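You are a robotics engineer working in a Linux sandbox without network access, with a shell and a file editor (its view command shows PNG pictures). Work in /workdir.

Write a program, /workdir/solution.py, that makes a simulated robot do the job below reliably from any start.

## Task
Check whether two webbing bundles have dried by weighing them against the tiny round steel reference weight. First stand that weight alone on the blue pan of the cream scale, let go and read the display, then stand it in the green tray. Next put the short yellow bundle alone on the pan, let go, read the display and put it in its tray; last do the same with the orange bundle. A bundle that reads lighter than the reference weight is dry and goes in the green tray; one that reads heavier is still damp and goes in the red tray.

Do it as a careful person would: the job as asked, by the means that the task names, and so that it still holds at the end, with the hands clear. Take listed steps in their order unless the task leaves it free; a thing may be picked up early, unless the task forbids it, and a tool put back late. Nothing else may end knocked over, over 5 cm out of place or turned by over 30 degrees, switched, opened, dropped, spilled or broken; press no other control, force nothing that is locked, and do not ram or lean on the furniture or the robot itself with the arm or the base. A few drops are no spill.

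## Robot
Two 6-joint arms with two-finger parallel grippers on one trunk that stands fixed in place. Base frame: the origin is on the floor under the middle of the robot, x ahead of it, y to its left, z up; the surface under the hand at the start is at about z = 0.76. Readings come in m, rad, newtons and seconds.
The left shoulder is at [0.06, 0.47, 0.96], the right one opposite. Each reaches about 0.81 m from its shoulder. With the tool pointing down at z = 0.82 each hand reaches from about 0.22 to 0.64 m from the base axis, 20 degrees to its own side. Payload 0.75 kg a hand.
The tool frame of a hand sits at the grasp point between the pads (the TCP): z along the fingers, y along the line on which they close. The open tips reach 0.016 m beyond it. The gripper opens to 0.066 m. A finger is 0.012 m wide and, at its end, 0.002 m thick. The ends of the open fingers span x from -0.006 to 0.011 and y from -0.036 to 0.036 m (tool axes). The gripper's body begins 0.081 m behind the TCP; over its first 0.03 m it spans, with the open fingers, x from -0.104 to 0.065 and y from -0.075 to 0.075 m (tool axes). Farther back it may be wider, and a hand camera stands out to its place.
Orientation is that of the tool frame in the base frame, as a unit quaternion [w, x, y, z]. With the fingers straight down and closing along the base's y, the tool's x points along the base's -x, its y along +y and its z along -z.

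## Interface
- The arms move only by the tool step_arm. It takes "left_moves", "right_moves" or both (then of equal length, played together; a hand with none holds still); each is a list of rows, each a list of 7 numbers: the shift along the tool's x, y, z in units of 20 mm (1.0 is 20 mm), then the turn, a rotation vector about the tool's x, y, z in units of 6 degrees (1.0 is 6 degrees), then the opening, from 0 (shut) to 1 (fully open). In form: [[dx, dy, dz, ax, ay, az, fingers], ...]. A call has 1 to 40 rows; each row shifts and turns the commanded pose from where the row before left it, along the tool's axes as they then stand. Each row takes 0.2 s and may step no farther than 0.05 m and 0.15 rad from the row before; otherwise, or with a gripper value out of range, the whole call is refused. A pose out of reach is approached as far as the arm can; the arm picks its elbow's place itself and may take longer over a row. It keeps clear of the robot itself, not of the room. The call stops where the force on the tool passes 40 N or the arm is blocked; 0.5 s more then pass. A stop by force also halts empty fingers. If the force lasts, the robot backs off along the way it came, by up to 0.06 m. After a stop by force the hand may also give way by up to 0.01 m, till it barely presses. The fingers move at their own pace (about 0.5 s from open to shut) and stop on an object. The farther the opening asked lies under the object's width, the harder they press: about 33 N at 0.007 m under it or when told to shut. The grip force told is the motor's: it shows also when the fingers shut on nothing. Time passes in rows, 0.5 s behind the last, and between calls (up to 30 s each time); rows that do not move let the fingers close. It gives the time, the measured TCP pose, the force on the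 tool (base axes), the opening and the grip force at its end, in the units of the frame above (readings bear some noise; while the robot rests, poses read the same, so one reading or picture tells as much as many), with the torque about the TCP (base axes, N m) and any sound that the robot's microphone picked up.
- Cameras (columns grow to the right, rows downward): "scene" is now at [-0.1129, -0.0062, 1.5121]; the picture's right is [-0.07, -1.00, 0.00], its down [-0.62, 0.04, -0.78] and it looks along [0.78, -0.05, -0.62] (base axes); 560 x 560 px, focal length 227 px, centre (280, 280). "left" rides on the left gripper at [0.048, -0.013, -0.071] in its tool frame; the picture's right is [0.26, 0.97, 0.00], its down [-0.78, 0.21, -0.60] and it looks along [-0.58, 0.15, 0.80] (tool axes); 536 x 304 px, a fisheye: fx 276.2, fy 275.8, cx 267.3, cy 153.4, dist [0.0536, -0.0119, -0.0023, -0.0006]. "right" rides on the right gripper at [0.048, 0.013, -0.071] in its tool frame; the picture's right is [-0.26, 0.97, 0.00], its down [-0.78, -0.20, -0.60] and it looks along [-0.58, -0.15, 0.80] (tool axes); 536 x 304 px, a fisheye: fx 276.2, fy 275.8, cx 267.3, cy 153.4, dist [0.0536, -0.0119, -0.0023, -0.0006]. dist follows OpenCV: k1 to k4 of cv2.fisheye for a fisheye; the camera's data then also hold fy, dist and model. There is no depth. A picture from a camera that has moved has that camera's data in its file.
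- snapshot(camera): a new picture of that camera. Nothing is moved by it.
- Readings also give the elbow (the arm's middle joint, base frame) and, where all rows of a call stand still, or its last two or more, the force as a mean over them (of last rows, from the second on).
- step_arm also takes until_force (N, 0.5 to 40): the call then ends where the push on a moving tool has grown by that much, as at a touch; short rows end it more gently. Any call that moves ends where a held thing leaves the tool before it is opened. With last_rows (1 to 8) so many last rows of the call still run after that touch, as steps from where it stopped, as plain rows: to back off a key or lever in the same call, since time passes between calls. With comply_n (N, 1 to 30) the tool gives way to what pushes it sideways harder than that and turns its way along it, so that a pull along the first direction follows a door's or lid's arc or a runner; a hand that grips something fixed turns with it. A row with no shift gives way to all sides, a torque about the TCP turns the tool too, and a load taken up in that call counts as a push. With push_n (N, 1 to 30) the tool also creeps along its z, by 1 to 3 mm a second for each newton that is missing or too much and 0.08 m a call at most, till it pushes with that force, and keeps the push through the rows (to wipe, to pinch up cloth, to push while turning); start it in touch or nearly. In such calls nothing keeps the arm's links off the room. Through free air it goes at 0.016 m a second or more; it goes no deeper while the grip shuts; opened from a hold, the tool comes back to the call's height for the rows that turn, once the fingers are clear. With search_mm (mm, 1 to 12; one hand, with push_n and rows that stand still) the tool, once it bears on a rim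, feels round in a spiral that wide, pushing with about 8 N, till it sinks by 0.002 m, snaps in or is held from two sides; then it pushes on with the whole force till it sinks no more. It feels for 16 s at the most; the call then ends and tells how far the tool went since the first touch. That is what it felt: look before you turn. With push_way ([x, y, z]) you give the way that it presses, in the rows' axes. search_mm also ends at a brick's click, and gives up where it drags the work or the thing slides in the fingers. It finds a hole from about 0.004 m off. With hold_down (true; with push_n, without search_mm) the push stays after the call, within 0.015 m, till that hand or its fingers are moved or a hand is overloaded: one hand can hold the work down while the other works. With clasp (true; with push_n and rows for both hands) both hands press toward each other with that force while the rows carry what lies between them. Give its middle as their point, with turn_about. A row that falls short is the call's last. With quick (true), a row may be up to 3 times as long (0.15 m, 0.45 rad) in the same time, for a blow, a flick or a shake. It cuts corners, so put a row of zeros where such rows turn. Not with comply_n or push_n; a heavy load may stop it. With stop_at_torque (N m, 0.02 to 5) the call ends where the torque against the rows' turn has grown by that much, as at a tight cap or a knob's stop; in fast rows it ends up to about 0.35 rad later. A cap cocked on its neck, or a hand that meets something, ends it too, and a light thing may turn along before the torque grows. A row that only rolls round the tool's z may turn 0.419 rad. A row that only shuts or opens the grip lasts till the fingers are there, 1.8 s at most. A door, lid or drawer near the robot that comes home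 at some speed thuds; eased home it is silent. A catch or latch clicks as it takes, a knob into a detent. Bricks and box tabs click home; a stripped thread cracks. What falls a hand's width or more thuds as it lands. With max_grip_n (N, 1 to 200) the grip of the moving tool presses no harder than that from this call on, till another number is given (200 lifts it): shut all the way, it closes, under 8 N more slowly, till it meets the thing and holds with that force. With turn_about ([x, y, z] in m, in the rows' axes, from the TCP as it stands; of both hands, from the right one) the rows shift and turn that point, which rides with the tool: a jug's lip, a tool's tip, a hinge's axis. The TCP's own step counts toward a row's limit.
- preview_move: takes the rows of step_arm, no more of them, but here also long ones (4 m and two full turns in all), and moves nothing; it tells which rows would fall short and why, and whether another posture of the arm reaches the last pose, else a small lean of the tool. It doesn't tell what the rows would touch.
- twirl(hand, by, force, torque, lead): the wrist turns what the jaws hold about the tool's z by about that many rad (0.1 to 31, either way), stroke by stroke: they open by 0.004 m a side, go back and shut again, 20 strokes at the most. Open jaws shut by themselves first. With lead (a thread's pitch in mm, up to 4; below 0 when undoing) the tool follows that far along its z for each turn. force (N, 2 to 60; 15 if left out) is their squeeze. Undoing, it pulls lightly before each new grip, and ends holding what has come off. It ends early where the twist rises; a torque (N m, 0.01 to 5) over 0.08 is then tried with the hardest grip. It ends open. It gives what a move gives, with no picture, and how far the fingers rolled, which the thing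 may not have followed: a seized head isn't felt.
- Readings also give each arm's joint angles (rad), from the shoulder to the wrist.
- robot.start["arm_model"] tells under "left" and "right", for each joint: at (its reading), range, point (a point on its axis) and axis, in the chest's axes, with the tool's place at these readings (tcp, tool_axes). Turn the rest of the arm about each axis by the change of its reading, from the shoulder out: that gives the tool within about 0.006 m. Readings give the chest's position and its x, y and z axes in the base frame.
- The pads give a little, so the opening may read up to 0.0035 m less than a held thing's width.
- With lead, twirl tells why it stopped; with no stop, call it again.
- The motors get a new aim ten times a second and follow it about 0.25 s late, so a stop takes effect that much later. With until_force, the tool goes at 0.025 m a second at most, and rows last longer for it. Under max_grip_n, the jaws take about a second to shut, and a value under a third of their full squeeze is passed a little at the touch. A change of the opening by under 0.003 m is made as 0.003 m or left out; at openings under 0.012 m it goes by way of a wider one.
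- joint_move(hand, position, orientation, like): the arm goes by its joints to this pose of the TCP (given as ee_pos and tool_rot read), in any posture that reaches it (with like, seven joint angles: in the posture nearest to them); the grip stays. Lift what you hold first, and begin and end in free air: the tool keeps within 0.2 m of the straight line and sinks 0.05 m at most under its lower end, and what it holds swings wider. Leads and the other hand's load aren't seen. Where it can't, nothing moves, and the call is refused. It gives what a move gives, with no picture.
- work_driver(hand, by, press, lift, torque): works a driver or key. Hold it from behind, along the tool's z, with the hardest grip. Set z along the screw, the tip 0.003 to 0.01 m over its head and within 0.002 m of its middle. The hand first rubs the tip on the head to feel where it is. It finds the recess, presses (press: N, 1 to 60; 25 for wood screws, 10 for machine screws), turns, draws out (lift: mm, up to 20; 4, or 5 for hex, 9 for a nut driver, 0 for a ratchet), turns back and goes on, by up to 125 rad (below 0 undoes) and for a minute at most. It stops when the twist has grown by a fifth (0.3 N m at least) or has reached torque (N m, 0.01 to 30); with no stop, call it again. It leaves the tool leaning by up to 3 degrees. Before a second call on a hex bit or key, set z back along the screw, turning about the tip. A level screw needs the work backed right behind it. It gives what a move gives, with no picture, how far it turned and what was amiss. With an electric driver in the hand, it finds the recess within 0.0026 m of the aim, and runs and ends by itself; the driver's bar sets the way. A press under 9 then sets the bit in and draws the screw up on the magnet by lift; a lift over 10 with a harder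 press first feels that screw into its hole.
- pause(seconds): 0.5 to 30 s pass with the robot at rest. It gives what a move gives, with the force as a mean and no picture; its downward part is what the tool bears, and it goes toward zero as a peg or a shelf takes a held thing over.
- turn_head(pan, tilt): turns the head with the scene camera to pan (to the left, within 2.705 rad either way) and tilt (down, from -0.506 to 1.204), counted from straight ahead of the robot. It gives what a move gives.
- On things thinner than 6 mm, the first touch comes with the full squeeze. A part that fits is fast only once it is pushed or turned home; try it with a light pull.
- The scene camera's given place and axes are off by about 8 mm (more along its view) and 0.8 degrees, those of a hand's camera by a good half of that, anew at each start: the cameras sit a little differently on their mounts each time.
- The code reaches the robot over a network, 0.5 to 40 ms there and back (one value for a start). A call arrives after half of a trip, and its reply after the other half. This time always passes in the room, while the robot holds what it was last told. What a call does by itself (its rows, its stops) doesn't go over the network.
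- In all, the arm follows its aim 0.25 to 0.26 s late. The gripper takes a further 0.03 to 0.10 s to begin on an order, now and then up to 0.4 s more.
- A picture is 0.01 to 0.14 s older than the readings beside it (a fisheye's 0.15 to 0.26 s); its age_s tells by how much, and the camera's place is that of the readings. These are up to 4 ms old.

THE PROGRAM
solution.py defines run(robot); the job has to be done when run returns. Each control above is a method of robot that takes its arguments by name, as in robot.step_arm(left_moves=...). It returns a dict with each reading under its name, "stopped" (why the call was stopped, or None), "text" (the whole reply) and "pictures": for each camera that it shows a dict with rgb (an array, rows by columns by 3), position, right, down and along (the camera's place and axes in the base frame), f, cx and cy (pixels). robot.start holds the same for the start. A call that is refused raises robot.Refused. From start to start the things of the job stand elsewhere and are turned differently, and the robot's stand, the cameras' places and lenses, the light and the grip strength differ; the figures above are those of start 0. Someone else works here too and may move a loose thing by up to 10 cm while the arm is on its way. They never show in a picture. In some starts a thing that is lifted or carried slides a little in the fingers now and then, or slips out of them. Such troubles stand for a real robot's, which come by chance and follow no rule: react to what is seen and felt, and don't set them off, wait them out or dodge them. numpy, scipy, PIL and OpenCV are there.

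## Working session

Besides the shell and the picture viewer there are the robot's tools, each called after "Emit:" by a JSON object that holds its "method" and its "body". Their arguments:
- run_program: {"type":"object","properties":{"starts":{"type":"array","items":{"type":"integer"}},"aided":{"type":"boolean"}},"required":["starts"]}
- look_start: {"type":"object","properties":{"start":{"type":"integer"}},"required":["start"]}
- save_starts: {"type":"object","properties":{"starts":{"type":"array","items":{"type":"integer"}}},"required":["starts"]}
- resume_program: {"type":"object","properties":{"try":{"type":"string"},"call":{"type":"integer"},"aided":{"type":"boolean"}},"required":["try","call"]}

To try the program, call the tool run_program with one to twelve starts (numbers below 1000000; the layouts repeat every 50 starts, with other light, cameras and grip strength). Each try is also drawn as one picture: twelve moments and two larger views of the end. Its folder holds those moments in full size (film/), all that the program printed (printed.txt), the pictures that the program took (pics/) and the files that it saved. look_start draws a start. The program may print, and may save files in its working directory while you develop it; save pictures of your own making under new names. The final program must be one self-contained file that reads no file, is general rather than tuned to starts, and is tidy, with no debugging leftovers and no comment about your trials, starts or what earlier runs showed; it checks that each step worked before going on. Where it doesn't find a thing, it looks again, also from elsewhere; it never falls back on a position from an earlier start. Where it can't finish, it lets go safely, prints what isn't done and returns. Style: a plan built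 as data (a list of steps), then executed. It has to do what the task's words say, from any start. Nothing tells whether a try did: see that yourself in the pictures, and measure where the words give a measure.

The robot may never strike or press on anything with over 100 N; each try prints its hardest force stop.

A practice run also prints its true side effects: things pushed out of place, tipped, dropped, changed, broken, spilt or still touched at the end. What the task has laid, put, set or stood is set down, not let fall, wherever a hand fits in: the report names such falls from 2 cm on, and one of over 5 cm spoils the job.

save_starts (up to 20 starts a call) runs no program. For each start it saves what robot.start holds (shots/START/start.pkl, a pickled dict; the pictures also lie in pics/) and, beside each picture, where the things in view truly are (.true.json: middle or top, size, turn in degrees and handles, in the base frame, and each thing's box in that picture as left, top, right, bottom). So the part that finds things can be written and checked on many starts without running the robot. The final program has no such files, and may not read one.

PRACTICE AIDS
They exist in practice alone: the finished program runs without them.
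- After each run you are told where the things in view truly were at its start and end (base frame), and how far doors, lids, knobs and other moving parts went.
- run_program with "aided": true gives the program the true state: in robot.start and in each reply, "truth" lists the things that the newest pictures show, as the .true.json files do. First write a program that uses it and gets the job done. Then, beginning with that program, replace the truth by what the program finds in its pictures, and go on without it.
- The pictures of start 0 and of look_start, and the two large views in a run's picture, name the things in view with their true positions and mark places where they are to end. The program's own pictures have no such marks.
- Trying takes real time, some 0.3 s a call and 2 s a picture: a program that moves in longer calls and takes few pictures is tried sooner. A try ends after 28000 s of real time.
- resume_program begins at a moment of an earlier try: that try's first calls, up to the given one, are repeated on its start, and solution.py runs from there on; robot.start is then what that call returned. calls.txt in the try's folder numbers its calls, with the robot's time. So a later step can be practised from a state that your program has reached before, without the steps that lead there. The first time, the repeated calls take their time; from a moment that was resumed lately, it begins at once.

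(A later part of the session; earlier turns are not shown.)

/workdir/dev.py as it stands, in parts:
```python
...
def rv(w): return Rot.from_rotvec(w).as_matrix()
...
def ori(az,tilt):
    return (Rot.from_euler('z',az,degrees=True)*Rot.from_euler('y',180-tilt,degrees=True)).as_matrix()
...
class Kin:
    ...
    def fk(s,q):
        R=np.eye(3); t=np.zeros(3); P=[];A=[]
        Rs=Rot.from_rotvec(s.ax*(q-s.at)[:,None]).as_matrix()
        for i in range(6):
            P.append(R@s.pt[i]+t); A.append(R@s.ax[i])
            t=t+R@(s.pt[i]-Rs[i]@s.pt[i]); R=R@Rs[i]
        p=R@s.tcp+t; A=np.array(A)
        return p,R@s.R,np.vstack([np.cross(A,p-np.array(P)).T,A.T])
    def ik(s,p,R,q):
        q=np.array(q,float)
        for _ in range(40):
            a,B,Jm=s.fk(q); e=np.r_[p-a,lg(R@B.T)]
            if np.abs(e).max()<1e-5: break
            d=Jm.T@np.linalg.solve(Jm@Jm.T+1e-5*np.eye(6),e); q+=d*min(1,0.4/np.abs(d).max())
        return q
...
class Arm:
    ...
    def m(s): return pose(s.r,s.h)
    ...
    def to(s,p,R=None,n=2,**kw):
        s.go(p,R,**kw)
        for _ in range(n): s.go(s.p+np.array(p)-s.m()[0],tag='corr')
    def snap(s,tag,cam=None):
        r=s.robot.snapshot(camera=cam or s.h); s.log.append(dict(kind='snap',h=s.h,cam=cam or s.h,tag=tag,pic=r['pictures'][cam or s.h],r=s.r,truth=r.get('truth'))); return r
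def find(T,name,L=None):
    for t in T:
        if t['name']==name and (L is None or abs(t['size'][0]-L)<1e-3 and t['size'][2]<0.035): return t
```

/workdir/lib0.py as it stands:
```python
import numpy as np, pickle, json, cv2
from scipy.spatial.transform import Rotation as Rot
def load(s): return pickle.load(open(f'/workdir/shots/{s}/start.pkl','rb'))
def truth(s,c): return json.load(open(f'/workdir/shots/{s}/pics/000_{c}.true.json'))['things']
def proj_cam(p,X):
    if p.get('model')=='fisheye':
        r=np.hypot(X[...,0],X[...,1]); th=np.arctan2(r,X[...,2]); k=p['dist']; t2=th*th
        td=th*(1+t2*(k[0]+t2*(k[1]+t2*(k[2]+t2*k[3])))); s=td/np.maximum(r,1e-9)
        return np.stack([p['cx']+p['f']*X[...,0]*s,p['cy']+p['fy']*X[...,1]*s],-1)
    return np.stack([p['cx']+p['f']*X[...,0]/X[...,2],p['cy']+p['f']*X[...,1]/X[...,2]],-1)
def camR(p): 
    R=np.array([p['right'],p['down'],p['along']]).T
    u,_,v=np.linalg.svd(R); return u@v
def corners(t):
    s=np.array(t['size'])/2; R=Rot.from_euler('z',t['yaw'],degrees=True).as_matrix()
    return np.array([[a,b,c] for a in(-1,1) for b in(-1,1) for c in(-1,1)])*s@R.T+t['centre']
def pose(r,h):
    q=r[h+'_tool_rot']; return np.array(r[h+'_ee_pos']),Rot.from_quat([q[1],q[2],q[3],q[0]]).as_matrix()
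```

View /workdir/runs/006_start1/film.png

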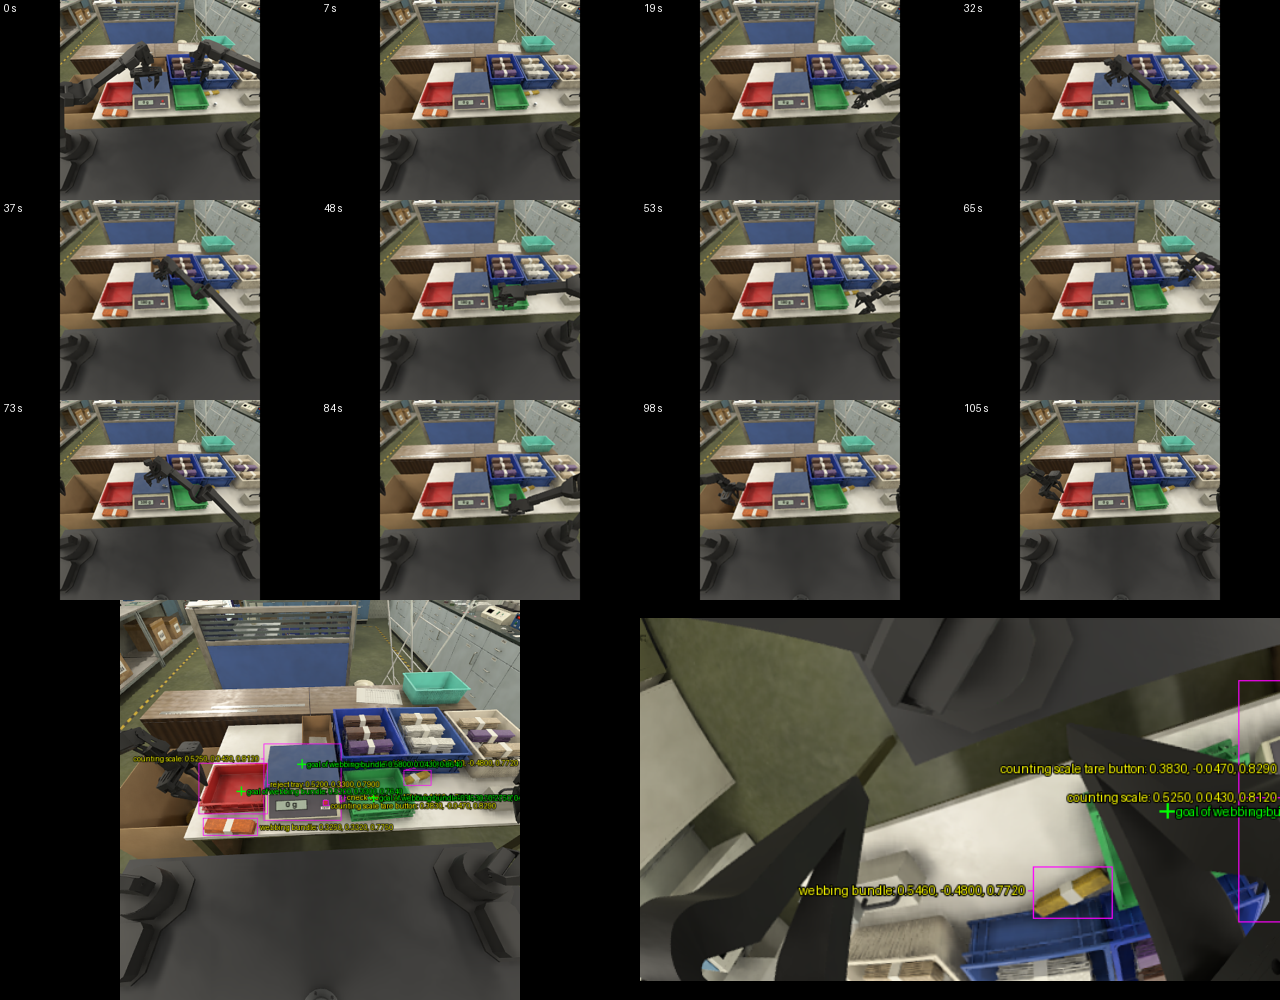

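```bash
cd /workdir; python3 - <<'E'
import sys; sys.path.insert(0,'/workdir')
from dev import *
np.set_printoptions(suppress=True,precision=3,linewidth=200)
D=pickle.load(open('runs/006_start1/log.pkl','rb'))
for e in D['log']:
    if e['kind']=='move':
        t=[l for l in e['r']['text'].split('\n') if not l.startswith(('left_','right_','chest','head','time','right joints allow','left joints allow'))]
        if t: print(e['tag'],e['r']['time'],t,[k for k in e['r'] if k not in D['start']],e['r'][e['h']+'_joint angles'])
import cv2
S={}
for e in D['log']:
    if e['kind']=='snap' and e['cam']!='scene': S[e['tag']]=e['pic']['rgb']
ks=['green','w0','w1','w2','w3','w4','w6','w7','dW','red','o0','o1','o2','o3','green2']
cv2.imwrite('v/m.png',np.vstack([np.hstack([S[k] for k in ks[i:i+3]]) for i in range(0,15,3)])[...,::-1])
E
```

```text
down 27.9 ["stopped in row 3 (right hand): the force on the tool changed by as much as was asked; the commanded pose now lies on the row's line, as far along as the tool got"] ["right joints allow a turn about the tool's z of", 'stopped in row 3 (right hand)'] [0.761, 0.845, 0.0, 0.733, 0.01, 1.189, -0.026]
read 31.9 ['right hand out of reach, approached as far as the arm can: row 4 (row 4: the arm is stretched; short by 0.009 m and 0.035 rad)'] ['right hand out of reach, approached as far as the arm can', "right joints allow a turn about the tool's z of"] [0.941, 1.005, 0.0, 0.215, -0.065, 1.703, 0.389]
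 32.8 ['right hand out of reach, approached as far as the arm can: row 1 (row 1: the arm is stretched; short by 0.021 m and 0.052 rad)'] ['right hand out of reach, approached as far as the arm can', "right joints allow a turn about the tool's z of"] [0.93, 0.997, 0.0, 0.239, -0.065, 1.669, 0.356]
corr 35.8 ['right hand out of reach, approached as far as the arm can: row 1 (row 1: the arm is stretched; short by 0.006 m and 0.0 rad)'] ['right hand out of reach, approached as far as the arm can', "right joints allow a turn about the tool's z of"] [0.763, 1.049, 0.0, 0.284, -0.021, 1.552, 0.202]
 38.4 ['right hand out of reach, approached as far as the arm can: row 1 (row 1: the arm is stretched; short by 0.019 m and 0.0 rad)'] ['right hand out of reach, approached as far as the arm can', "right joints allow a turn about the tool's z of"] [0.763, 1.086, 0.0, 0.23, -0.017, 1.581, 0.202]
down 44.2 ["right hand out of reach, approached as far as the arm can: row 6 (row 6: the arm would meet the robot's body; short by 0.005 m and 0.0 rad)"] ['right hand out of reach, approached as far as the arm can', "right joints allow a turn about the tool's z of"] [1.117, 0.426, 0.0, 2.131, -0.492, 0.572, 1.573]
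corr 59.8 ['stops so far: 1, the hardest at 49 N', 'stopped in row 6 (right hand): the force on the tool passed its limit at 49 N (the readings are from after the stop); the commanded pose is now the measured one'] ["right joints allow a turn about the tool's z of", 'stops so far', 'stopped in row 6 (right hand)'] [-0.323, 0.387, 0.0, 2.19, 0.487, 0.869, -2.166]
corr 61.3 ['stops so far: 1, the hardest at 49 N'] ["right joints allow a turn about the tool's z of", 'stops so far'] [-0.258, 0.682, 0.0, 1.583, 0.417, 1.129, -1.944]
shut 62.2 ['stops so far: 1, the hardest at 49 N'] ['left_mean force', 'right_mean force', "right joints allow a turn about the tool's z of", 'stops so far'] [-0.257, 0.695, 0.0, 1.566, 0.417, 1.133, -1.941]
wait 62.9 ['stops so far: 1, the hardest at 49 N'] ['left_mean force', 'right_mean force', "right joints allow a turn about the tool's z of", 'stops so far'] [-0.257, 0.695, 0.0, 1.566, 0.417, 1.133, -1.941]
lift 64.6 ['stops so far: 1, the hardest at 49 N'] ["right joints allow a turn about the tool's z of", 'stops so far'] [-0.255, 0.466, 0.0, 1.41, 0.377, 1.525, -1.77]
 68.5 ['stops so far: 1, the hardest at 49 N'] ["right joints allow a turn about the tool's z of", 'stops so far'] [0.75, 0.834, 0.0, 0.808, 0.002, 1.087, -0.033]
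down 69.8 ['stops so far: 1, the hardest at 49 N', "stopped in row 4 (right hand): the force on the tool changed by as much as was asked; the commanded pose now lies on the row's line, as far along as the tool got"] ["right joints allow a turn about the tool's z of", 'stops so far', 'stopped in row 4 (right hand)'] [0.75, 0.848, 0.0, 0.799, -0.002, 1.086, -0.03]
open 71.0 ['stops so far: 1, the hardest at 49 N'] ['left_mean force', 'right_mean force', "right joints allow a turn about the tool's z of", 'stops so far'] [0.75, 0.85, 0.0, 0.768, -0.002, 1.112, -0.03]
 72.1 ['stops so far: 1, the hardest at 49 N'] ["right joints allow a turn about the tool's z of", 'stops so far'] [0.752, 0.916, 0.0, 0.405, -0.002, 1.405, -0.03]
read 73.4 ['right hand out of reach, approached as far as the arm can: row 4 (row 4: the arm is stretched; short by 0.008 m and 0.017 rad)', 'stops so far: 1, the hardest at 49 N'] ['right hand out of reach, approached as far as the arm can', "right joints allow a turn about the tool's z of", 'stops so far'] [0.941, 0.963, 0.0, 0.307, -0.08, 1.625, 0.393]
 74.3 ['right hand out of reach, approached as far as the arm can: row 1 (row 1: the arm is stretched; short by 0.018 m and 0.052 rad)', 'stops so far: 1, the hardest at 49 N'] ['right hand out of reach, approached as far as the arm can', "right joints allow a turn about the tool's z of", 'stops so far'] [0.93, 0.974, 0.0, 0.325, -0.08, 1.599, 0.368]
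 75.3 ['stops so far: 1, the hardest at 49 N'] ["right joints allow a turn about the tool's z of", 'stops so far'] [0.932, 0.864, 0.0, 0.764, -0.084, 1.288, 0.393]
corr 76.6 ['stops so far: 1, the hardest at 49 N'] ["right joints allow a turn about the tool's z of", 'stops so far'] [0.754, 0.887, 0.0, 0.618, -0.033, 1.365, 0.206]
corr 77.3 ['stops so far: 1, the hardest at 49 N'] ["right joints allow a turn about the tool's z of", 'stops so far'] [0.754, 1.089, 0.0, 0.279, -0.033, 1.501, 0.201]
shut 78.5 ['stops so far: 1, the hardest at 49 N'] ['left_mean force', 'right_mean force', "right joints allow a turn about the tool's z of", 'stops so far'] [0.752, 1.138, 0.0, 0.206, -0.03, 1.531, 0.199]
wait 79.2 ['stops so far: 1, the hardest at 49 N'] ['left_mean force', 'right_mean force', "right joints allow a turn about the tool's z of", 'stops so far'] [0.752, 1.138, 0.0, 0.215, -0.03, 1.531, 0.199]
 79.9 ['right hand out of reach, approached as far as the arm can: row 1 (row 1: the arm is stretched; short by 0.03 m and 0.0 rad)', 'stops so far: 1, the hardest at 49 N'] ['right hand out of reach, approached as far as the arm can', "right joints allow a turn about the tool's z of", 'stops so far'] [0.752, 1.138, 0.0, 0.216, -0.03, 1.531, 0.199]
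 83.0 ['stops so far: 1, the hardest at 49 N'] ["right joints allow a turn about the tool's z of", 'stops so far'] [1.025, 0.007, 0.0, 2.19, -0.387, 0.977, 1.452]
 84.3 ['stops so far: 1, the hardest at 49 N'] ["right joints allow a turn about the tool's z of", 'stops so far'] [1.052, 0.204, 0.0, 2.335, -0.55, 0.658, 1.712]
down 86.0 ["right hand out of reach, approached as far as the arm can: row 6 (row 6: the arm would meet the robot's body; short by 0.003 m and 0.0 rad)", 'stops so far: 1, the hardest at 49 N'] ['right hand out of reach, approached as far as the arm can', "right joints allow a turn about the tool's z of", 'stops so far'] [1.061, 0.278, 0.0, 2.351, -0.618, 0.585, 1.803]
open 87.1 ['stops so far: 1, the hardest at 49 N'] ['left_mean force', 'right_mean force', "right joints allow a turn about the tool's z of", 'stops so far'] [1.063, 0.281, 0.0, 2.353, -0.623, 0.583, 1.812]
 89.0 ['stops so far: 1, the hardest at 49 N'] ["right joints allow a turn about the tool's z of", 'stops so far'] [1.005, -0.089, 0.0, 2.04, -0.344, 1.216, 1.332]
park 92.2 ['right hand out of reach, approached as far as the arm can: row 12 (row 12: joint 5 at its end (1 is at the shoulder); short by 0.014 m and 0.017 rad)', 'stops so far: 1, the hardest at 49 N'] ['right hand out of reach, approached as far as the arm can', "right joints allow a turn about the tool's z of", 'stops so far'] [0.705, -0.92, 0.0, 1.995, 0.01, 2.19, 0.932]
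 94.5 ['stops so far: 1, the hardest at 49 N'] ["left joints allow a turn about the tool's z of", 'stops so far'] [0.375, 0.037, 0.0, 1.733, 0.019, 1.382, 0.374]
 97.8 ['stops so far: 1, the hardest at 49 N'] ["left joints allow a turn about the tool's z of", 'stops so far'] [0.201, -0.133, 0.0, 2.182, 0.021, 1.117, -1.445]
 99.1 ['stops so far: 1, the hardest at 49 N'] ["left joints allow a turn about the tool's z of", 'stops so far'] [0.19, 0.01, 0.0, 2.313, 0.494, 0.836, -1.791]
 100.0 ['stops so far: 1, the hardest at 49 N'] ["left joints allow a turn about the tool's z of", 'stops so far'] [0.19, 0.141, 0.0, 2.353, 0.597, 0.689, -1.922]
corr 100.7 ['stops so far: 1, the hardest at 49 N'] ["left joints allow a turn about the tool's z of", 'stops so far'] [0.19, 0.143, 0.0, 2.37, 0.611, 0.677, -1.941]
corr 101.5 ['stops so far: 1, the hardest at 49 N'] ["left joints allow a turn about the tool's z of", 'stops so far'] [0.187, 0.145, 0.0, 2.372, 0.611, 0.677, -1.946]
 103.2 ['stops so far: 1, the hardest at 49 N', "stopped in row 6 (left hand): the force on the tool changed by as much as was asked; the commanded pose now lies on the row's line, as far along as the tool got"] ["left joints allow a turn about the tool's z of", 'stops so far', 'stopped in row 6 (left hand)'] [0.183, 0.199, 0.0, 2.377, 0.654, 0.632, -1.995]
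 105.1 ['stops so far: 1, the hardest at 49 N'] ["left joints allow a turn about the tool's z of", 'stops so far'] [0.178, -0.232, 0.0, 2.086, 0.386, 1.29, -1.569]
```

View /workdir/v/m.png

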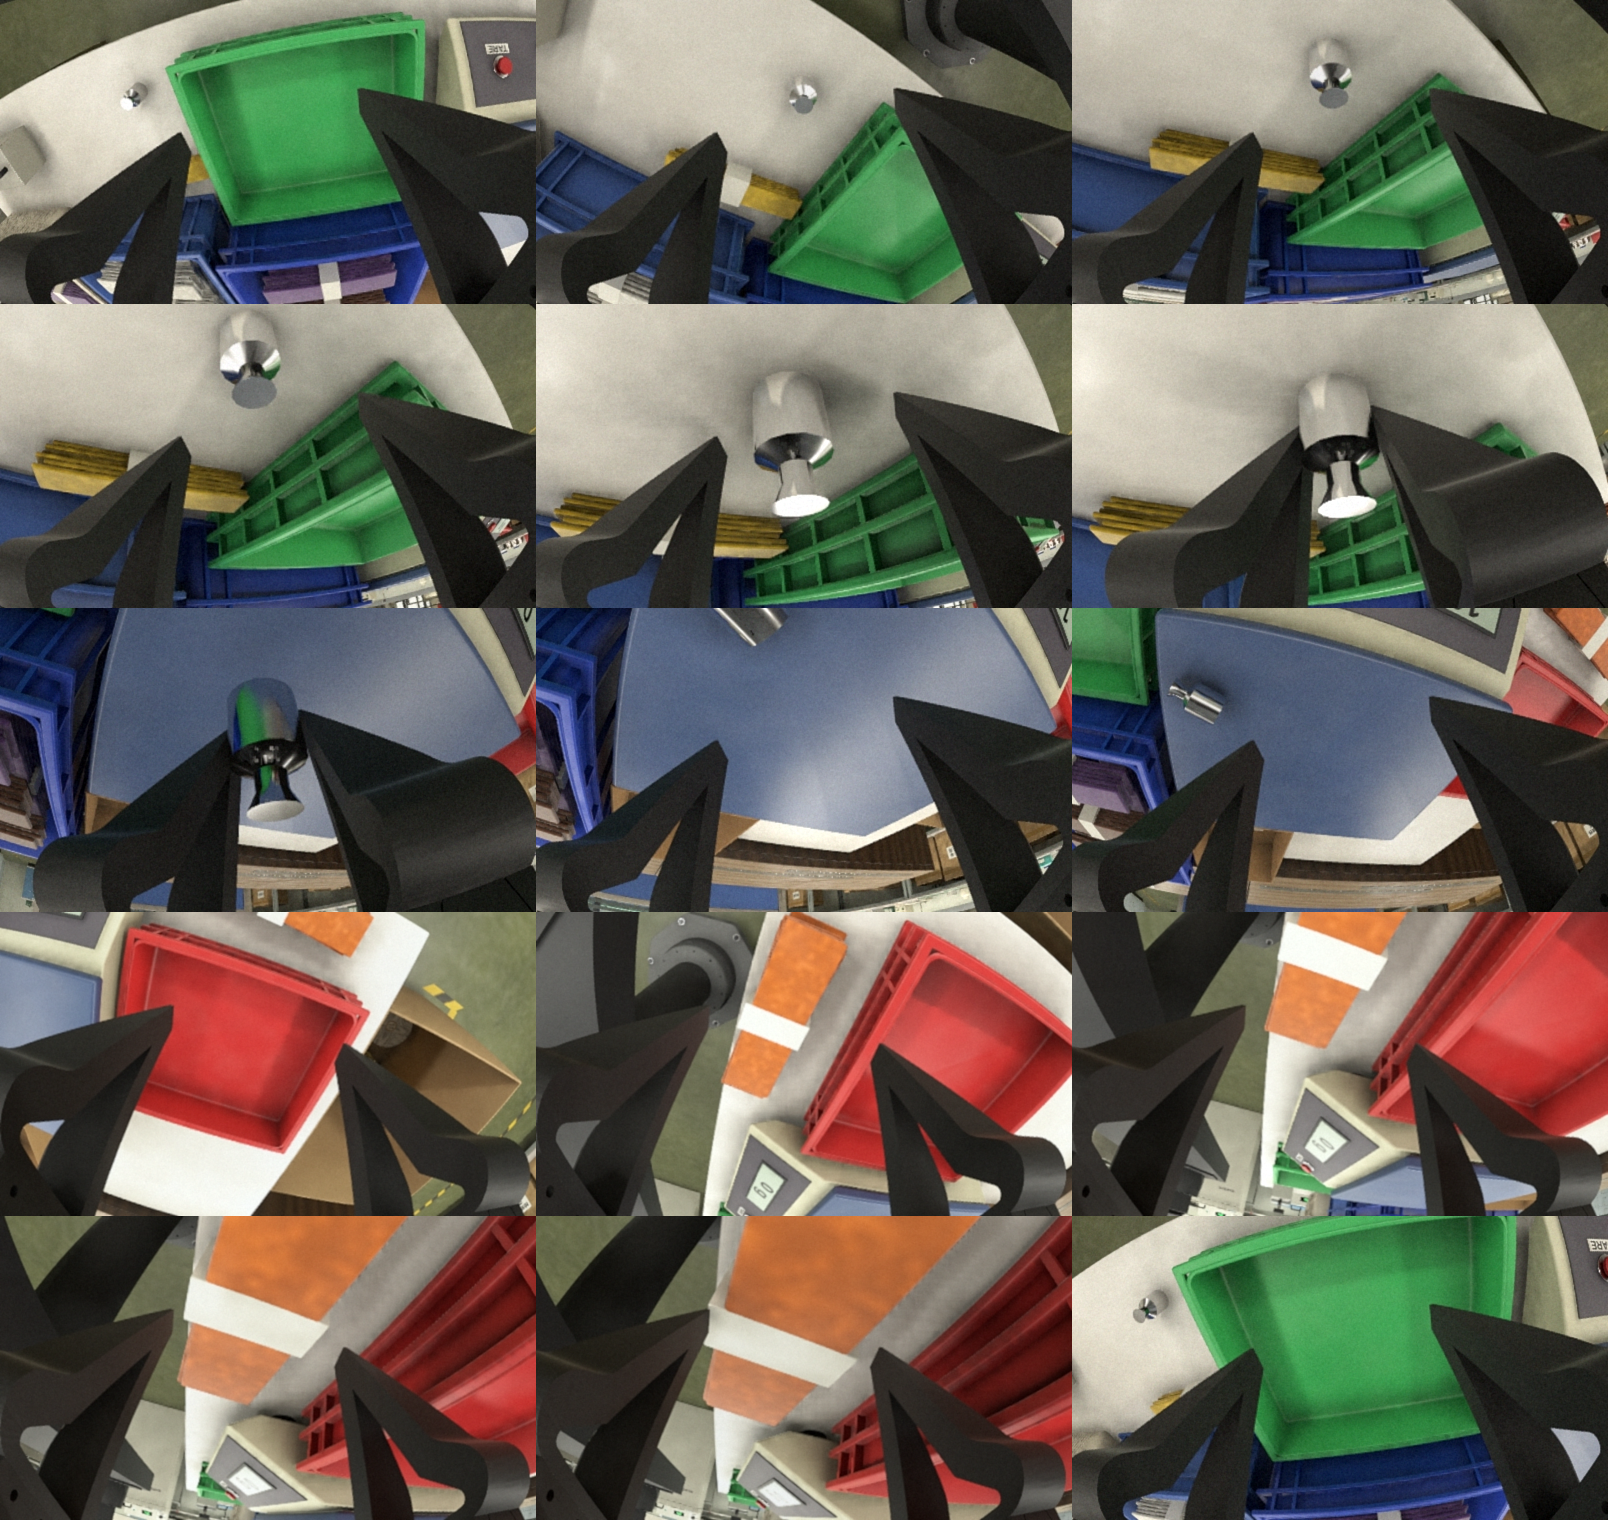

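```bash
cd /workdir; python3 - <<'E'
import sys; sys.path.insert(0,'/workdir')
from dev import *
np.set_printoptions(suppress=True,precision=2,linewidth=200)
D=pickle.load(open('runs/006_start1/log.pkl','rb'))
K={h:Kin(D['start'],h) for h in ['left','right']}
n=0
for e in D['log']:
    if e['kind']=='move' and (e['r']['time']<27 or e['h']=='left' and e['r']['time']<102):
        h=e['h'];r=e['r'];q=np.array(r[h+'_joint angles'])[J]; k=K[h]
        qc=k.ik(e['p'],e['R'],q); Jm=k.fk(q)[2]; tau=Jm.T@np.r_[r[h+'_contact_force'],r[h+'_moment']]
        print(h[0],e['tag'][:5].ljust(5),q,'lag mrad',np.round((qc-q)*1000),'tau',-tau)
E
cat > col.py <<'E'
from lib0 import *
np.set_printoptions(suppress=True,precision=0,linewidth=200)
S={k:[] for k in ['green','red','pan','yellow','orange','table']}
for s in range(50):
    d=load(s)
    for c in ['scene','left','right']:
        hsv=cv2.cvtColor(d['pictures'][c]['rgb'],cv2.COLOR_RGB2HSV_FULL).astype(float); hsv[...,0]*=360/256
        H=hsv[...,0]; Sa=hsv[...,1]
        for t in truth(s,c):
            if 'box' not in t or 'size' not in t: continue
            l,tp,r,b=[max(0,x) for x in t['box']]; px=hsv[tp:b,l:r].reshape(-1,3); px=px[(px[:,1]>60)&(px[:,2]>50)]
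            k={0.244:'green' if t['name']=='pass tray' else 'red',0.154:'yellow',0.19:'orange',0.31:'pan'}.get(t['size'][0])
            if k is None or t['centre'][0]>0.6 or len(px)<30: continue
            h0={'green':135,'red':0,'pan':220,'yellow':48,'orange':22}[k]; w={'green':40,'red':12,'pan':30,'yellow':14,'orange':12}[k]
            dh=(px[:,0]-h0+180)%360-180; px=np.c_[dh+h0,px[:,1:]][np.abs(dh)<w]
            if len(px)>30: S[k].append((c,np.percentile(px,[10,50,90],axis=0)))
for k,v in S.items():
    for grp in (['scene'],['left','right']):
        a=np.array([x[1] for x in v if x[0] in grp])
        if len(a): print(k,grp[0],len(a),'min p10',a[:,0].min(0),'med range',a[:,1].min(0),a[:,1].max(0),'max p90',a[:,2].max(0))
E
python3 col.py
```

```text
l park  [-0.18 -0.52  1.94  0.02  1.74 -0.18] lag mrad [ 21. -15.  -2. -19.   8.  22.] tau [-0.12  0.2   3.22 -0.19  2.06 -0.06]
r park  [-0.61 -0.42  1.86  0.01  1.71 -0.61] lag mrad [  9.   3. -10. -14.   2.  14.] tau [-0.11 -0.74 -4.52  0.02 -1.62 -0.04]
r       [ 0.61 -0.09  1.87  0.01  1.36  0.61] lag mrad [ 7. 13. -8. -6. -6.  6.] tau [ 0.46 -1.41 -5.43  0.22 -3.16 -0.02]
r       [0.55 0.1  1.9  0.01 1.13 0.55] lag mrad [ 0. 13. 11. -6. -9.  1.] tau [ 0.17  2.28  2.4   0.03  0.17 -0.02]
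r       [-0.2  -0.19  2.21  0.01  1.13 -0.99] lag mrad [  1. -17.   1. -15.  10.   6.] tau [-0.14  0.13  4.62 -0.09  3.33  0.02]
r       [-0.41 -0.06  2.48  0.63  0.67 -1.69] lag mrad [ -8.   7.   6. -20. -10.  15.] tau [-0.24  2.1   2.7  -0.58 -0.03  0.03]
r       [-0.26  0.07  2.45  0.72  0.54 -1.66] lag mrad [  0.  11.  -9. -21. -12.  20.] tau [-0.55 -0.65 -4.57  0.79 -2.19  0.13]
r corr  [-0.27  0.09  2.44  0.72  0.54 -1.67] lag mrad [ -9.   7.  -8. -23.  -7.  14.] tau [-1.08 -0.55 -4.79  0.54 -2.24  0.01]
r corr  [-0.27  0.09  2.44  0.72  0.54 -1.67] lag mrad [ -8.   3.  -4. -23.  -5.  13.] tau [-0.62 -0.06 -2.31  0.22 -0.95 -0.01]
r       [-0.26  0.22  2.45  0.96  0.43 -1.93] lag mrad [ -5.  11.   6. -21. -14.  15.] tau [ 0.51  2.02  2.14 -0.2   0.1   0.05]
r corr  [-0.27  0.24  2.46  1.01  0.41 -2.  ] lag mrad [-15.   8.   8. -25. -12.  14.] tau [ 0.05  2.49  2.83 -0.39 -0.09  0.06]
r corr  [-0.28  0.24  2.47  1.01  0.41 -2.  ] lag mrad [-12.   4.   6. -31.  -7.  16.] tau [-0.02  1.7   2.66 -0.54  0.4  -0.1 ]
r shut  [-0.28  0.24  2.47  1.    0.42 -2.  ] lag mrad [ -6.   2.   4. -26. -13.  15.] tau [ 0.22  1.23  1.7  -0.33  0.03 -0.05]
r wait  [-0.28  0.24  2.47  1.    0.42 -2.  ] lag mrad [ -6.   2.   4. -24. -13.  13.] tau [ 0.33  1.42  1.65 -0.16  0.06  0.06]
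r lift  [-0.29 -0.2   2.31  0.44  0.93 -1.32] lag mrad [  2. -27. -16. -21.   6.  19.] tau [-0.32 -3.17 -3.02  0.42  0.22  0.01]
r       [ 0.76  0.84  0.75  0.01  1.18 -0.03] lag mrad [ 4.  3. -2. -1. -6.  3.] tau [ 0.53 -4.68 -8.2   0.16 -6.23 -0.01]
l       [0.38 0.04 1.73 0.02 1.38 0.37] lag mrad [ 15.   9. -16. -19.  -3.  15.] tau [ 0.33 -1.33 -5.02  0.34 -3.02  0.04]
l       [ 0.2  -0.13  2.18  0.02  1.12 -1.45] lag mrad [  9. -34.   8. -22.   2.  14.] tau [-0.46  0.01  4.59 -0.33  2.66 -0.01]
l       [ 0.19  0.01  2.31  0.49  0.84 -1.79] lag mrad [  8.  -4.  14. -14. -14.  16.] tau [ 0.12  2.01  2.   -0.26 -0.09  0.05]
l       [ 0.19  0.14  2.35  0.6   0.69 -1.92] lag mrad [  8.  -3.  15. -23. -17.  18.] tau [ 0.56  2.26  2.26 -0.2   0.15  0.06]
l corr  [ 0.19  0.14  2.37  0.61  0.68 -1.94] lag mrad [  2.  -6.  17. -25. -18.  16.] tau [ 0.    2.05  2.58 -0.44  0.15  0.06]
l corr  [ 0.19  0.14  2.37  0.61  0.68 -1.95] lag mrad [ -2. -10.  13. -30. -11.  20.] tau [-0.29  2.    2.47 -0.55  0.1   0.06]
green scene 50 min p10 [117. 100.  65.] med range [122. 135.  97.] [143. 154. 167.] max p90 [146. 182. 215.]
green left 100 min p10 [105.  75.  60.] med range [110.  95. 110.] [139. 165. 254.] max p90 [141. 181. 255.]
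red scene 30 min p10 [ -3. 137.  76.] med range [ -3. 170. 113.] [  3. 193. 184.] max p90 [  6. 220. 235.]
red left 40 min p10 [-3. 98. 81.] med range [ -1. 112. 108.] [  7. 184. 246.] max p90 [ 11. 219. 255.]
pan scene 50 min p10 [214.  61.  63.] med range [217.  65.  91.] [226. 117. 157.] max p90 [233. 147. 164.]
pan left 100 min p10 [212.  61.  60.] med range [217.  63.  90.] [239. 173. 221.] max p90 [246. 204. 252.]
yellow scene 50 min p10 [36. 75. 75.] med range [ 39. 132. 126.] [ 53. 165. 230.] max p90 [ 56. 204. 251.]
yellow left 49 min p10 [38. 64. 54.] med range [ 41.  92. 104.] [ 59. 187. 254.] max p90 [ 60. 197. 255.]
orange scene 50 min p10 [15. 69. 82.] med range [ 20. 153. 143.] [ 22. 183. 232.] max p90 [ 27. 199. 249.]
orange left 69 min p10 [14. 64. 66.] med range [ 17. 125.  96.] [ 25. 175. 254.] max p90 [ 34. 207. 255.]
```

```bash
cd /workdir; cat >> dev.py <<'E'
def Rz(a): return rv([0,0,a])
def Ry(a): return rv([0,a,0])
SG={'right':np.ones(6),'left':np.array([-1,1,1,-1,1,-1.])}
SH={'right':np.array([0.06,-0.47,0.96]),'left':np.array([0.06,0.47,0.96])}
L1=np.hypot(0.3,0.06); A1=np.arctan2(0.06,0.3)
def afk(h,q):
    q=q*SG[h]; R=Rz(q[0])@Ry(q[1]+q[2]); w=SH[h]+Rz(q[0])@Ry(q[1])@[0.06,0,0.3]+R@[0,0,0.3]
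    R=R@Rz(q[3])@Ry(q[4])@Rz(q[5]); return w+0.2*R[:,2],R
def aik(h,p,R):
    w=p-0.2*R[:,2]-SH[h]; d=np.linalg.norm(w); c=(d*d-L1*L1-0.09)/(2*L1*0.3)
    if c>1: return None
    b=np.arccos(c); q1=np.arctan2(w[1],w[0]); q2=np.arctan2(np.hypot(w[0],w[1]),w[2])-np.arctan2(0.3*np.sin(b),L1+0.3*np.cos(b))-A1; q3=b+A1
    M=(Rz(q1)@Ry(q2+q3)).T@R
    return np.array([q1,q2,q3,np.arctan2(M[1,2],M[0,2]),np.arccos(M[2,2]),np.arctan2(M[2,1],-M[2,0])])*SG[h]
def lookp(h,target,az,tilt,dist,a=20):
    R=ori(az,tilt); c=np.array([0.048,0.013 if h=='right' else -0.013,-0.071]); a=np.radians(a)
    d=np.array([-np.sin(a),-0.1 if h=='right' else 0.1,np.cos(a)]); d/=np.linalg.norm(d)
    return np.array(target)-R@(c+dist*d),R
def ok(h,p,R):
    q=aik(h,np.array(p,float),R); return q is not None and q[2]>0.5 and 0.25<q[4]<2.1 and abs(q[5])<2.9
def anchor(a,p,R):
    x,y,z,w=Rot.from_matrix(R).as_quat()
    a.r=a.robot.joint_move(hand=a.h,position=[float(v) for v in p],orientation=[float(v) for v in (w,x,y,z)]); a.p,a.R=np.array(p,float),R
    print('anchor',a.m()[0]-a.p,a.r['time'],a.r['text'].split('\n')[-1])
    a.log.append(dict(kind='move',h=a.h,tag='anchor',p=a.p,R=a.R,r=a.r))
E
cat > solution.py <<'E'
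import sys; sys.path.insert(0,'/workdir')
from dev import *
def run(robot):
    log=[]
    try: main(robot,log)
    finally: pickle.dump(dict(log=log,start=robot.start),open('log.pkl','wb'))
def main(robot,log):
    T=robot.start['truth']; A=np.array; rng=np.random.default_rng(0)
    W=A(find(T,'check weight')['centre']); pan=A(find(T,'counting scale pan')['top']); G=A(find(T,'green pass tray')['top']); Rd=A(find(T,'red reject tray')['top'])
    Y=find(T,'webbing bundle',0.154); O=find(T,'webbing bundle',0.19)
    L=Arm(robot,'left',log); R=Arm(robot,'right',log)
    def go(a,p,Rm=None,**kw):
        if not ok(a.h,p,a.R if Rm is None else Rm): print('SKIP',p); return False
        a.go(p,Rm,**kw); return True
    anchor(L,[0.27,0.40,1.08],ori(0,0)); anchor(R,[0.27,-0.45,1.08],ori(0,0))
    R.snap('scene','scene')
    for a,tray,s in [(R,G,1),(L,Rd,-1)]:
        for az,t,d in [(0,0,.33),(0,20,.33),(45,0,.30),(90,0,.30),(90,25,.28),(-40,0,.30),(20,25,.22),(20,0,.22)]:
            p,Rm=lookp(a.h,tray+[0,0,0.03],s*az,t,d,24)
            if go(a,p,Rm): a.snap('tray')
        for k in range(24):
            d=rng.normal(size=3); d*=rng.choice([0.002,0.005,0.015])/np.linalg.norm(d)
            if k==0: p0=a.p.copy()
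            go(a,0.5*(a.p+p0)+d if k%4==0 else a.p+d,a.R@rv(rng.normal(size=3)*0.01),tag='rnd')
            if k%6==5: a.snap('tray')
        go(a,a.p+[0,0,0.06])
        for az,t,d in [(45,10,.35),(45,30,.30),(80,25,.30),(20,25,.30),(45,30,.22)]:
            p,Rm=lookp(a.h,pan+[-0.02,-s*0.03,0],s*az,t,d,24)
            if go(a,p,Rm): a.snap('pan')
        p0=pan+[-0.07,-s*0.08,0.06]; go(a,p0,ori(s*45,30)); a.snap('pan')
        for k in range(24):
            d=rng.normal(size=3); d*=rng.choice([0.002,0.005,0.015])/np.linalg.norm(d)
            go(a,0.5*(a.p+p0)+d if k%2==0 else a.p+d,a.R@rv(rng.normal(size=3)*0.01),tag='rnd')
            if k%6==5: a.snap('pan')
        go(a,[0.27,-s*0.42,1.08],ori(0,0))
    D=A([0.385,pan[1]+0.04,0.83])
    go(L,*lookp('left',D,-30,15,0.22)); L.snap('disp')
    def down(a,P):
        go(a,P+[0,0,0.03]); go(a,P-[0,0,0.012],step=0.008,tag='down'); go(a,a.m()[0],tag='relax'); go(a,a.p,g=1,tag='open')
    Rw=ori(45,25)
    go(R,W+[-0.04,-0.04,0.16],ori(45,0)); R.snap('w0')
    go(R,W+[-0.03,-0.03,0.07],Rw); R.snap('w1')
    R.to(W+[0,0,0.045],Rw); R.snap('w2')
    R.to(W+[0,0,0.001],Rw); R.snap('w3')
    R.go(R.p,g=0,tag='shut'); R.go(R.p,tag='wait'); R.snap('w4'); h=R.m()[0][2]-0.76
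    R.go(R.p+[0,0,0.15],tag='lift'); R.snap('w5')
    down(R,pan+[-0.07,-0.09,h]); R.snap('w7'); Pm=R.m()[0]; L.snap('disp')
    go(R,Pm-0.05*Rw[:,2]); R.snap('w8'); L.snap('disp')
    R.to(Pm); R.go(R.p,g=0,tag='shut'); R.go(R.p,tag='wait'); R.go(R.p+[-0.01,-0.01,0.04])
    P=G+[-0.0,0.05,h]; go(R,P+[0,0,0.13],ori(10,25)); R.snap('w9'); down(R,P); R.snap('w10'); R.go(R.p+[0,0,0.05]); R.snap('w11'); R.go(R.p+[0,0,0.10])
    az=(Y['yaw']+45)%180-45; c=A(Y['centre']); u=A([np.cos(np.radians(az)),np.sin(np.radians(az)),0])
    go(R,c-0.08*u+[0,0,0.16],ori(az,0)); R.snap('y0')
    Ry_=ori(az,27); c=c-0.03*u
    go(R,c+[0,0,0.09],Ry_); R.snap('y1'); R.to(c+[0,0,0.045]); R.snap('y2'); R.to(c+[0,0,0.008],g=0.9); R.snap('y3')
    R.go(R.p,g=0,tag='shut'); R.go(R.p,tag='wait'); R.snap('y4'); h=R.m()[0][2]-0.76
    R.go(R.p+[0,0,0.15],tag='lift'); R.snap('y5')
    P=pan+[-0.058,-0.078,h]; go(R,P+[-0.01,-0.01,0.04],ori(45,27)); R.snap('y6')
    down(R,P); R.snap('y7'); Pm=R.m()[0]
    go(R,Pm-0.05*R.R[:,2]); R.snap('y8'); L.snap('disp')
    R.to(Pm); R.go(R.p,g=0,tag='shut'); R.go(R.p,tag='wait'); R.go(R.p+[-0.01,-0.01,0.04])
    P=G+[-0.025,-0.03,h]; go(R,P+[0,0,0.13],ori(0,27)); R.snap('y9'); down(R,P); R.snap('y10'); R.go(R.p+[0,0,0.16])
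    P=pan+[-0.07,-0.09,0.04]; go(R,P,ori(45,25),g=0)
    for k in range(14):
        go(R,P-[0,0,0.027+0.001*k],tag='press'); L.snap('disp')
    go(R,P); go(R,[0.3,-0.1,1.0],ori(0,0),g=1)
    for az in [0,90]:
        go(R,[0.36,-0.06,1.0],ori(az,0)); go(L,[0.36,0.22,1.04],ori(-90,50)); L.snap('hand'); L.snap('hand','scene')
E
```

```text
(no output)
```

Emit:
{"method": "run_program", "body": {"starts": [2,3], "aided": true}}

```text
start 2: the program ran to its end; ended at 235 s after 296 calls; force stops 0; side effects: none; picture: runs/007_start2/film.png
truly, at the start (base frame, m): check weight middle [0.34, -0.494, 0.78], turned -92.0 degrees; counting scale pan top [0.58, 0.043, 0.864], turned -90.0 degrees; green pass tray top [0.45, -0.28, 0.764], turned 90.0 degrees; webbing bundle middle [0.488, -0.499, 0.772], turned 58.0 degrees; webbing bundle middle [0.347, 0.342, 0.775], turned 87.0 degrees; red reject tray top [0.52, 0.33, 0.764], turned 90.0 degrees; counting scale tare button middle [0.383, -0.047, 0.829], slid to -0.0 (shut 0.0, open 0.004); pass tray middle [0.45, -0.28, 0.79], turned 90.0 degrees; counting scale middle [0.525, 0.043, 0.812], turned -90.0 degrees; webbing bundle middle [0.679, -0.28, 0.864], turned 92.0 degrees
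truly, at the end (base frame, m): check weight middle [0.354, -0.574, 0.78], turned -93.0 degrees; counting scale pan top [0.58, 0.043, 0.864], turned -90.0 degrees; green pass tray top [0.455, -0.301, 0.764], turned 90.0 degrees; webbing bundle middle [0.448, -0.324, 0.776], turned -3.0 degrees; webbing bundle middle [0.347, 0.342, 0.775], turned 87.0 degrees; red reject tray top [0.52, 0.33, 0.764], turned 90.0 degrees; counting scale tare button middle [0.383, -0.047, 0.829], slid to -0.0 (shut 0.0, open 0.004); counting scale middle [0.525, 0.043, 0.812], turned -90.0 degrees; reject tray middle [0.52, 0.33, 0.79], turned 90.0 degrees; pass tray middle [0.455, -0.301, 0.79], turned 90.0 degrees; webbing bundle middle [0.679, -0.28, 0.864], turned 92.0 degrees
truly, parts that move: counting scale tare button slides from 0 (shut) to 4 (open) mm: -0 at the start, -0 to -0 on the way, -0 at the end
7 
r open t 209.2 at [ 0.425 -0.311  0.812] err [-0.7 -0.2 -1.3] [-0.2  0.1  0.1] F [3.4, 2.8, 2.7] 0.0661 0.0 
r  t 211.0 at [ 0.422 -0.313  0.956] err [ -3.9  -2.5 -17.1] [-1.1  1.8  0.1] F [0.7, -0.1, -9.6] 0.0661 0.1 
r  t 213.6 at [ 0.507 -0.052  0.896] err [-2.5 -4.8 -7.9] [-0.6  0.4 -0.3] F [-16.0, -15.3, -1.8] 0.0 25.4 
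r press t 214.3 at [ 0.51  -0.048  0.882] err [-0.1 -0.8  4.5] [-0.2  0.  -0.1] F [7.0, 5.5, 15.8] 0.0 25.1 
r press t 215.1 at [ 0.51  -0.048  0.882] err [ 0.2 -0.5  5.6] [-0.1 -0.2 -0.1] F [2.7, 1.9, 14.3] 0.0 25.3 
r press t 215.8 at [ 0.51  -0.047  0.882] err [ 0.3 -0.3  6.5] [ 0.  -0.2 -0.1] F [4.9, 4.5, 16.3] 0.0 24.9 
r press t 216.6 at [ 0.51  -0.047  0.882] err [ 0.4 -0.3  7.5] [ 0.  -0.2 -0.1] F [-2.3, -3.9, 15.1] 0.0 24.7 
r press t 217.4 at [ 0.51  -0.047  0.882] err [ 0.4 -0.3  8.5] [ 0.  -0.2 -0.1] F [-2.9, -3.1, 15.9] 0.0 25.6 
r press t 218.2 at [ 0.511 -0.047  0.882] err [0.6 0.2 9.6] [ 0.  -0.2 -0.1] F [-1.5, -1.7, 13.7] 0.0 24.9 
r press t 218.9 at [ 0.511 -0.046  0.882] err [ 0.9  0.6 10.6] [ 0.2 -0.4 -0.1] F [-0.2, 0.8, 15.3] 0.0 25.3 
r press t 219.7 at [ 0.511 -0.046  0.882] err [ 1.1  0.7 11.5] [ 0.3 -0.5 -0.1] F [3.0, 1.7, 16.6] 0.0 25.4 
r press t 220.5 at [ 0.511 -0.046  0.881] err [ 1.2  0.6 12.4] [ 0.3 -0.5 -0.2] F [1.3, 0.1, 17.8] 0.0 25.2 
r press t 221.3 at [ 0.511 -0.046  0.882] err [ 1.4  0.8 13.5] [ 0.3 -0.6 -0.2] F [0.2, 0.2, 18.0] 0.0 25.0 
r press t 222.0 at [ 0.511 -0.046  0.881] err [ 1.5  0.9 14.4] [ 0.3 -0.6 -0.2] F [1.8, 2.7, 20.9] 0.0 25.0 
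r press t 222.8 at [ 0.512 -0.046  0.881] err [ 1.7  1.1 15.4] [ 0.5 -0.7 -0.2] F [2.3, 2.6, 20.1] 0.0 25.7 
r press t 223.6 at [ 0.512 -0.046  0.881] err [ 1.8  1.2 16.4] [ 0.5 -0.8 -0.2] F [0.5, 0.4, 19.5] 0.0 24.8 
r press t 224.4 at [ 0.512 -0.046  0.881] err [ 1.8  1.2 17.4] [ 0.6 -0.9 -0.2] F [3.2, 2.5, 22.0] 0.0 25.3 
r  t 225.3 at [ 0.508 -0.049  0.888] err [ -2.2  -2.1 -15.7] [-1.3  1.1 -0. ] F [-12.4, -11.4, -4.0] 0.0 25.2 
r  t 227.5 at [ 0.304 -0.099  0.984] err [  3.5   1.4 -16.3] [-1.7  0.8  0.5] F [11.6, 16.2, 1.5] 0.0658 0.0 
r  t 228.6 at [ 0.358 -0.062  0.995] err [-2.  -1.5 -5.4] [-0.8  0.2 -0. ] F [-13.5, -18.7, -7.7] 0.0658 0.1 
l  t 231.2 at [0.357 0.221 1.034] err [-3.1  0.7 -6.3] [0.8 0.7 0.2] F [-12.5, 3.1, -3.9] 0.0661 0.1 
r  t 234.6 at [ 0.359 -0.06   0.995] err [-0.6  0.1 -5. ] [-0.7  0.4 -0.4] F [-0.3, 0.0, 2.9] 0.0658 0.0 
l  t 235.3 at [0.357 0.221 1.035] err [-2.7  0.9 -4.6] [0.6 0.7 0.1] F [-9.5, 1.5, -2.5] 0.0661 0.1

start 3: the program ran to its end; ended at 234 s after 297 calls; force stops 2, the hardest at 51 N; side effects: none; picture: runs/007_start3/film.png
truly, at the start (base frame, m): check weight middle [0.357, -0.461, 0.78], turned -13.0 degrees; counting scale pan top [0.58, 0.042, 0.864], turned -90.0 degrees; green pass tray top [0.45, -0.28, 0.764], turned 90.0 degrees; webbing bundle middle [0.475, -0.455, 0.772], turned 170.0 degrees; webbing bundle middle [0.324, 0.341, 0.775], turned -100.0 degrees; red reject tray top [0.52, 0.33, 0.764], turned 90.0 degrees; counting scale tare button middle [0.383, -0.048, 0.829], slid to -0.0 (shut 0.0, open 0.004); pass tray middle [0.45, -0.28, 0.79], turned 90.0 degrees; counting scale middle [0.525, 0.042, 0.812], turned -90.0 degrees; webbing bundle middle [0.679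, -0.28, 0.864], turned 92.0 degrees; reject tray middle [0.52, 0.33, 0.79], turned 90.0 degrees; webbing bundle middle [0.679, -0.28, 0.784], turned 90.0 degrees
truly, at the end (base frame, m): check weight middle [0.471, -0.24, 0.784], turned -38.0 degrees; counting scale pan top [0.58, 0.043, 0.864], turned -90.0 degrees; green pass tray top [0.47, -0.294, 0.764], turned 91.0 degrees; webbing bundle middle [0.472, -0.457, 0.772], turned 172.0 degrees; webbing bundle middle [0.324, 0.341, 0.775], turned -100.0 degrees; red reject tray top [0.52, 0.33, 0.764], turned 90.0 degrees; counting scale tare button middle [0.383, -0.048, 0.829], slid to -0.0 (shut 0.0, open 0.004); counting scale middle [0.525, 0.043, 0.812], turned -90.0 degrees; reject tray middle [0.52, 0.33, 0.79], turned 90.0 degrees; pass tray middle [0.47, -0.294, 0.79], turned 91.0 degrees; webbing bundle middle [0.689, -0.28, 0.864], turned 93.0 degrees
truly, parts that move: counting scale tare button slides from 0 (shut) to 4 (open) mm: -0 at the start, -0 to -0 on the way, -0 at the end
.7, -2.5, -9.8] 0.0 17.4 
r open t 208.5 at [ 0.441 -0.309  0.827] err [ 4.  -1.4  6.2] [-1.2  1.9  0.3] F [1.9, 1.1, -7.4] 0.0661 0.0 
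r  t 210.2 at [ 0.444 -0.308  0.985] err [ 7.5 -0.1  3.7] [-1.5  1.7  0.2] F [-0.8, -1.0, -10.1] 0.0661 0.1 
r  t 212.8 at [ 0.518 -0.05   0.914] err [ 7.5 -1.7 10.1] [-1.1  0.7 -0.3] F [-18.9, -18.8, -4.2] 0.0 17.2 
r press t 213.5 at [ 0.519 -0.047  0.894] err [ 9.4  1.2 17.2] [-0.7  0.2  0.2] F [5.2, 5.0, 5.4] 0.0 17.3 
r press t 214.2 at [ 0.519 -0.047  0.891] err [ 9.4  1.2 15.3] [-0.8  0.3  0.1] F [-0.1, 0.5, 5.7] 0.0 16.8 
r press t 215.0 at [ 0.519 -0.047  0.89 ] err [ 9.3  1.  15. ] [-0.9  0.3  0. ] F [6.5, 6.4, 5.8] 0.0 17.3 
r press t 215.7 at [ 0.519 -0.047  0.89 ] err [ 9.2  0.9 15.7] [-0.9  0.3  0. ] F [5.9, 5.6, 5.7] 0.0 17.4 
r press t 216.5 at [ 0.519 -0.047  0.888] err [ 9.1  0.9 15.5] [-0.7  0.2  0. ] F [6.1, 6.2, 6.0] 0.0 17.0 
r press t 217.2 at [ 0.519 -0.047  0.888] err [ 9.   0.8 16.1] [-0.9  0.3  0. ] F [5.6, 5.9, 5.4] 0.0 17.2 
r press t 218.0 at [ 0.519 -0.047  0.888] err [ 9.2  1.  17. ] [-0.7  0.2  0. ] F [2.5, 2.1, 5.8] 0.0 17.3 
r press t 218.8 at [ 0.519 -0.047  0.888] err [ 9.2  0.9 17.6] [-0.7  0.2  0. ] F [1.6, 1.3, 5.6] 0.0 17.1 
r press t 219.5 at [ 0.519 -0.047  0.887] err [ 9.4  1.2 17.7] [-0.7  0.2  0. ] F [1.6, 1.0, 6.1] 0.0 17.6 
r press t 220.3 at [ 0.52  -0.047  0.886] err [ 9.5  1.4 17.9] [-0.7  0.2  0. ] F [5.6, 4.9, 6.3] 0.0 17.8 
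r press t 221.0 at [ 0.52  -0.046  0.886] err [ 9.6  1.5 18.6] [-0.7  0.2  0. ] F [4.1, 4.9, 6.5] 0.0 17.2 
r press t 221.8 at [ 0.52  -0.047  0.884] err [ 9.6  1.4 18.3] [-0.7  0.2  0. ] F [4.4, 4.0, 6.6] 0.0 17.6 
r press t 222.5 at [ 0.519 -0.047  0.882] err [ 8.8  0.6 16.9] [-0.8  0.3  0. ] F [1.3, 0.6, 4.7] 0.0 17.0 
r press t 223.3 at [ 0.519 -0.047  0.881] err [ 9.   0.8 17.4] [-0.7  0.2  0. ] F [4.0, 4.2, 5.9] 0.0 16.8 
r  t 224.2 at [ 0.516 -0.05   0.894] err [  6.   -1.6 -10.4] [-2.3  1.9  0.2] F [-6.1, -4.6, -7.9] 0.0 17.6 
r  t 226.3 at [ 0.313 -0.095  1.003] err [12.9  5.3  2.9] [-1.9  0.3  0.5] F [11.9, 18.0, 3.1] 0.0661 0.2 
r  t 227.5 at [ 0.366 -0.059  1.013] err [ 6.4  0.6 13. ] [-1.1  0.1  0.2] F [-16.7, -21.9, -9.7] 0.0661 0.0 
l  t 230.0 at [0.356 0.221 1.036] err [-4.5  0.6 -4.1] [0.4 0.3 0.4] F [-10.6, 1.5, -2.3] 0.0661 0.1 
r  t 233.4 at [ 0.369 -0.058  1.014] err [ 8.7  2.3 13.6] [-1.1  0.2 -0.2] F [5.6, 6.4, 6.9] 0.0661 0.0 
l  t 234.1 at [0.356 0.221 1.037] err [-3.7  0.9 -3. ] [0.2 0.3 0.4] F [-6.5, 0.7, -1.2] 0.0661 0.1
```

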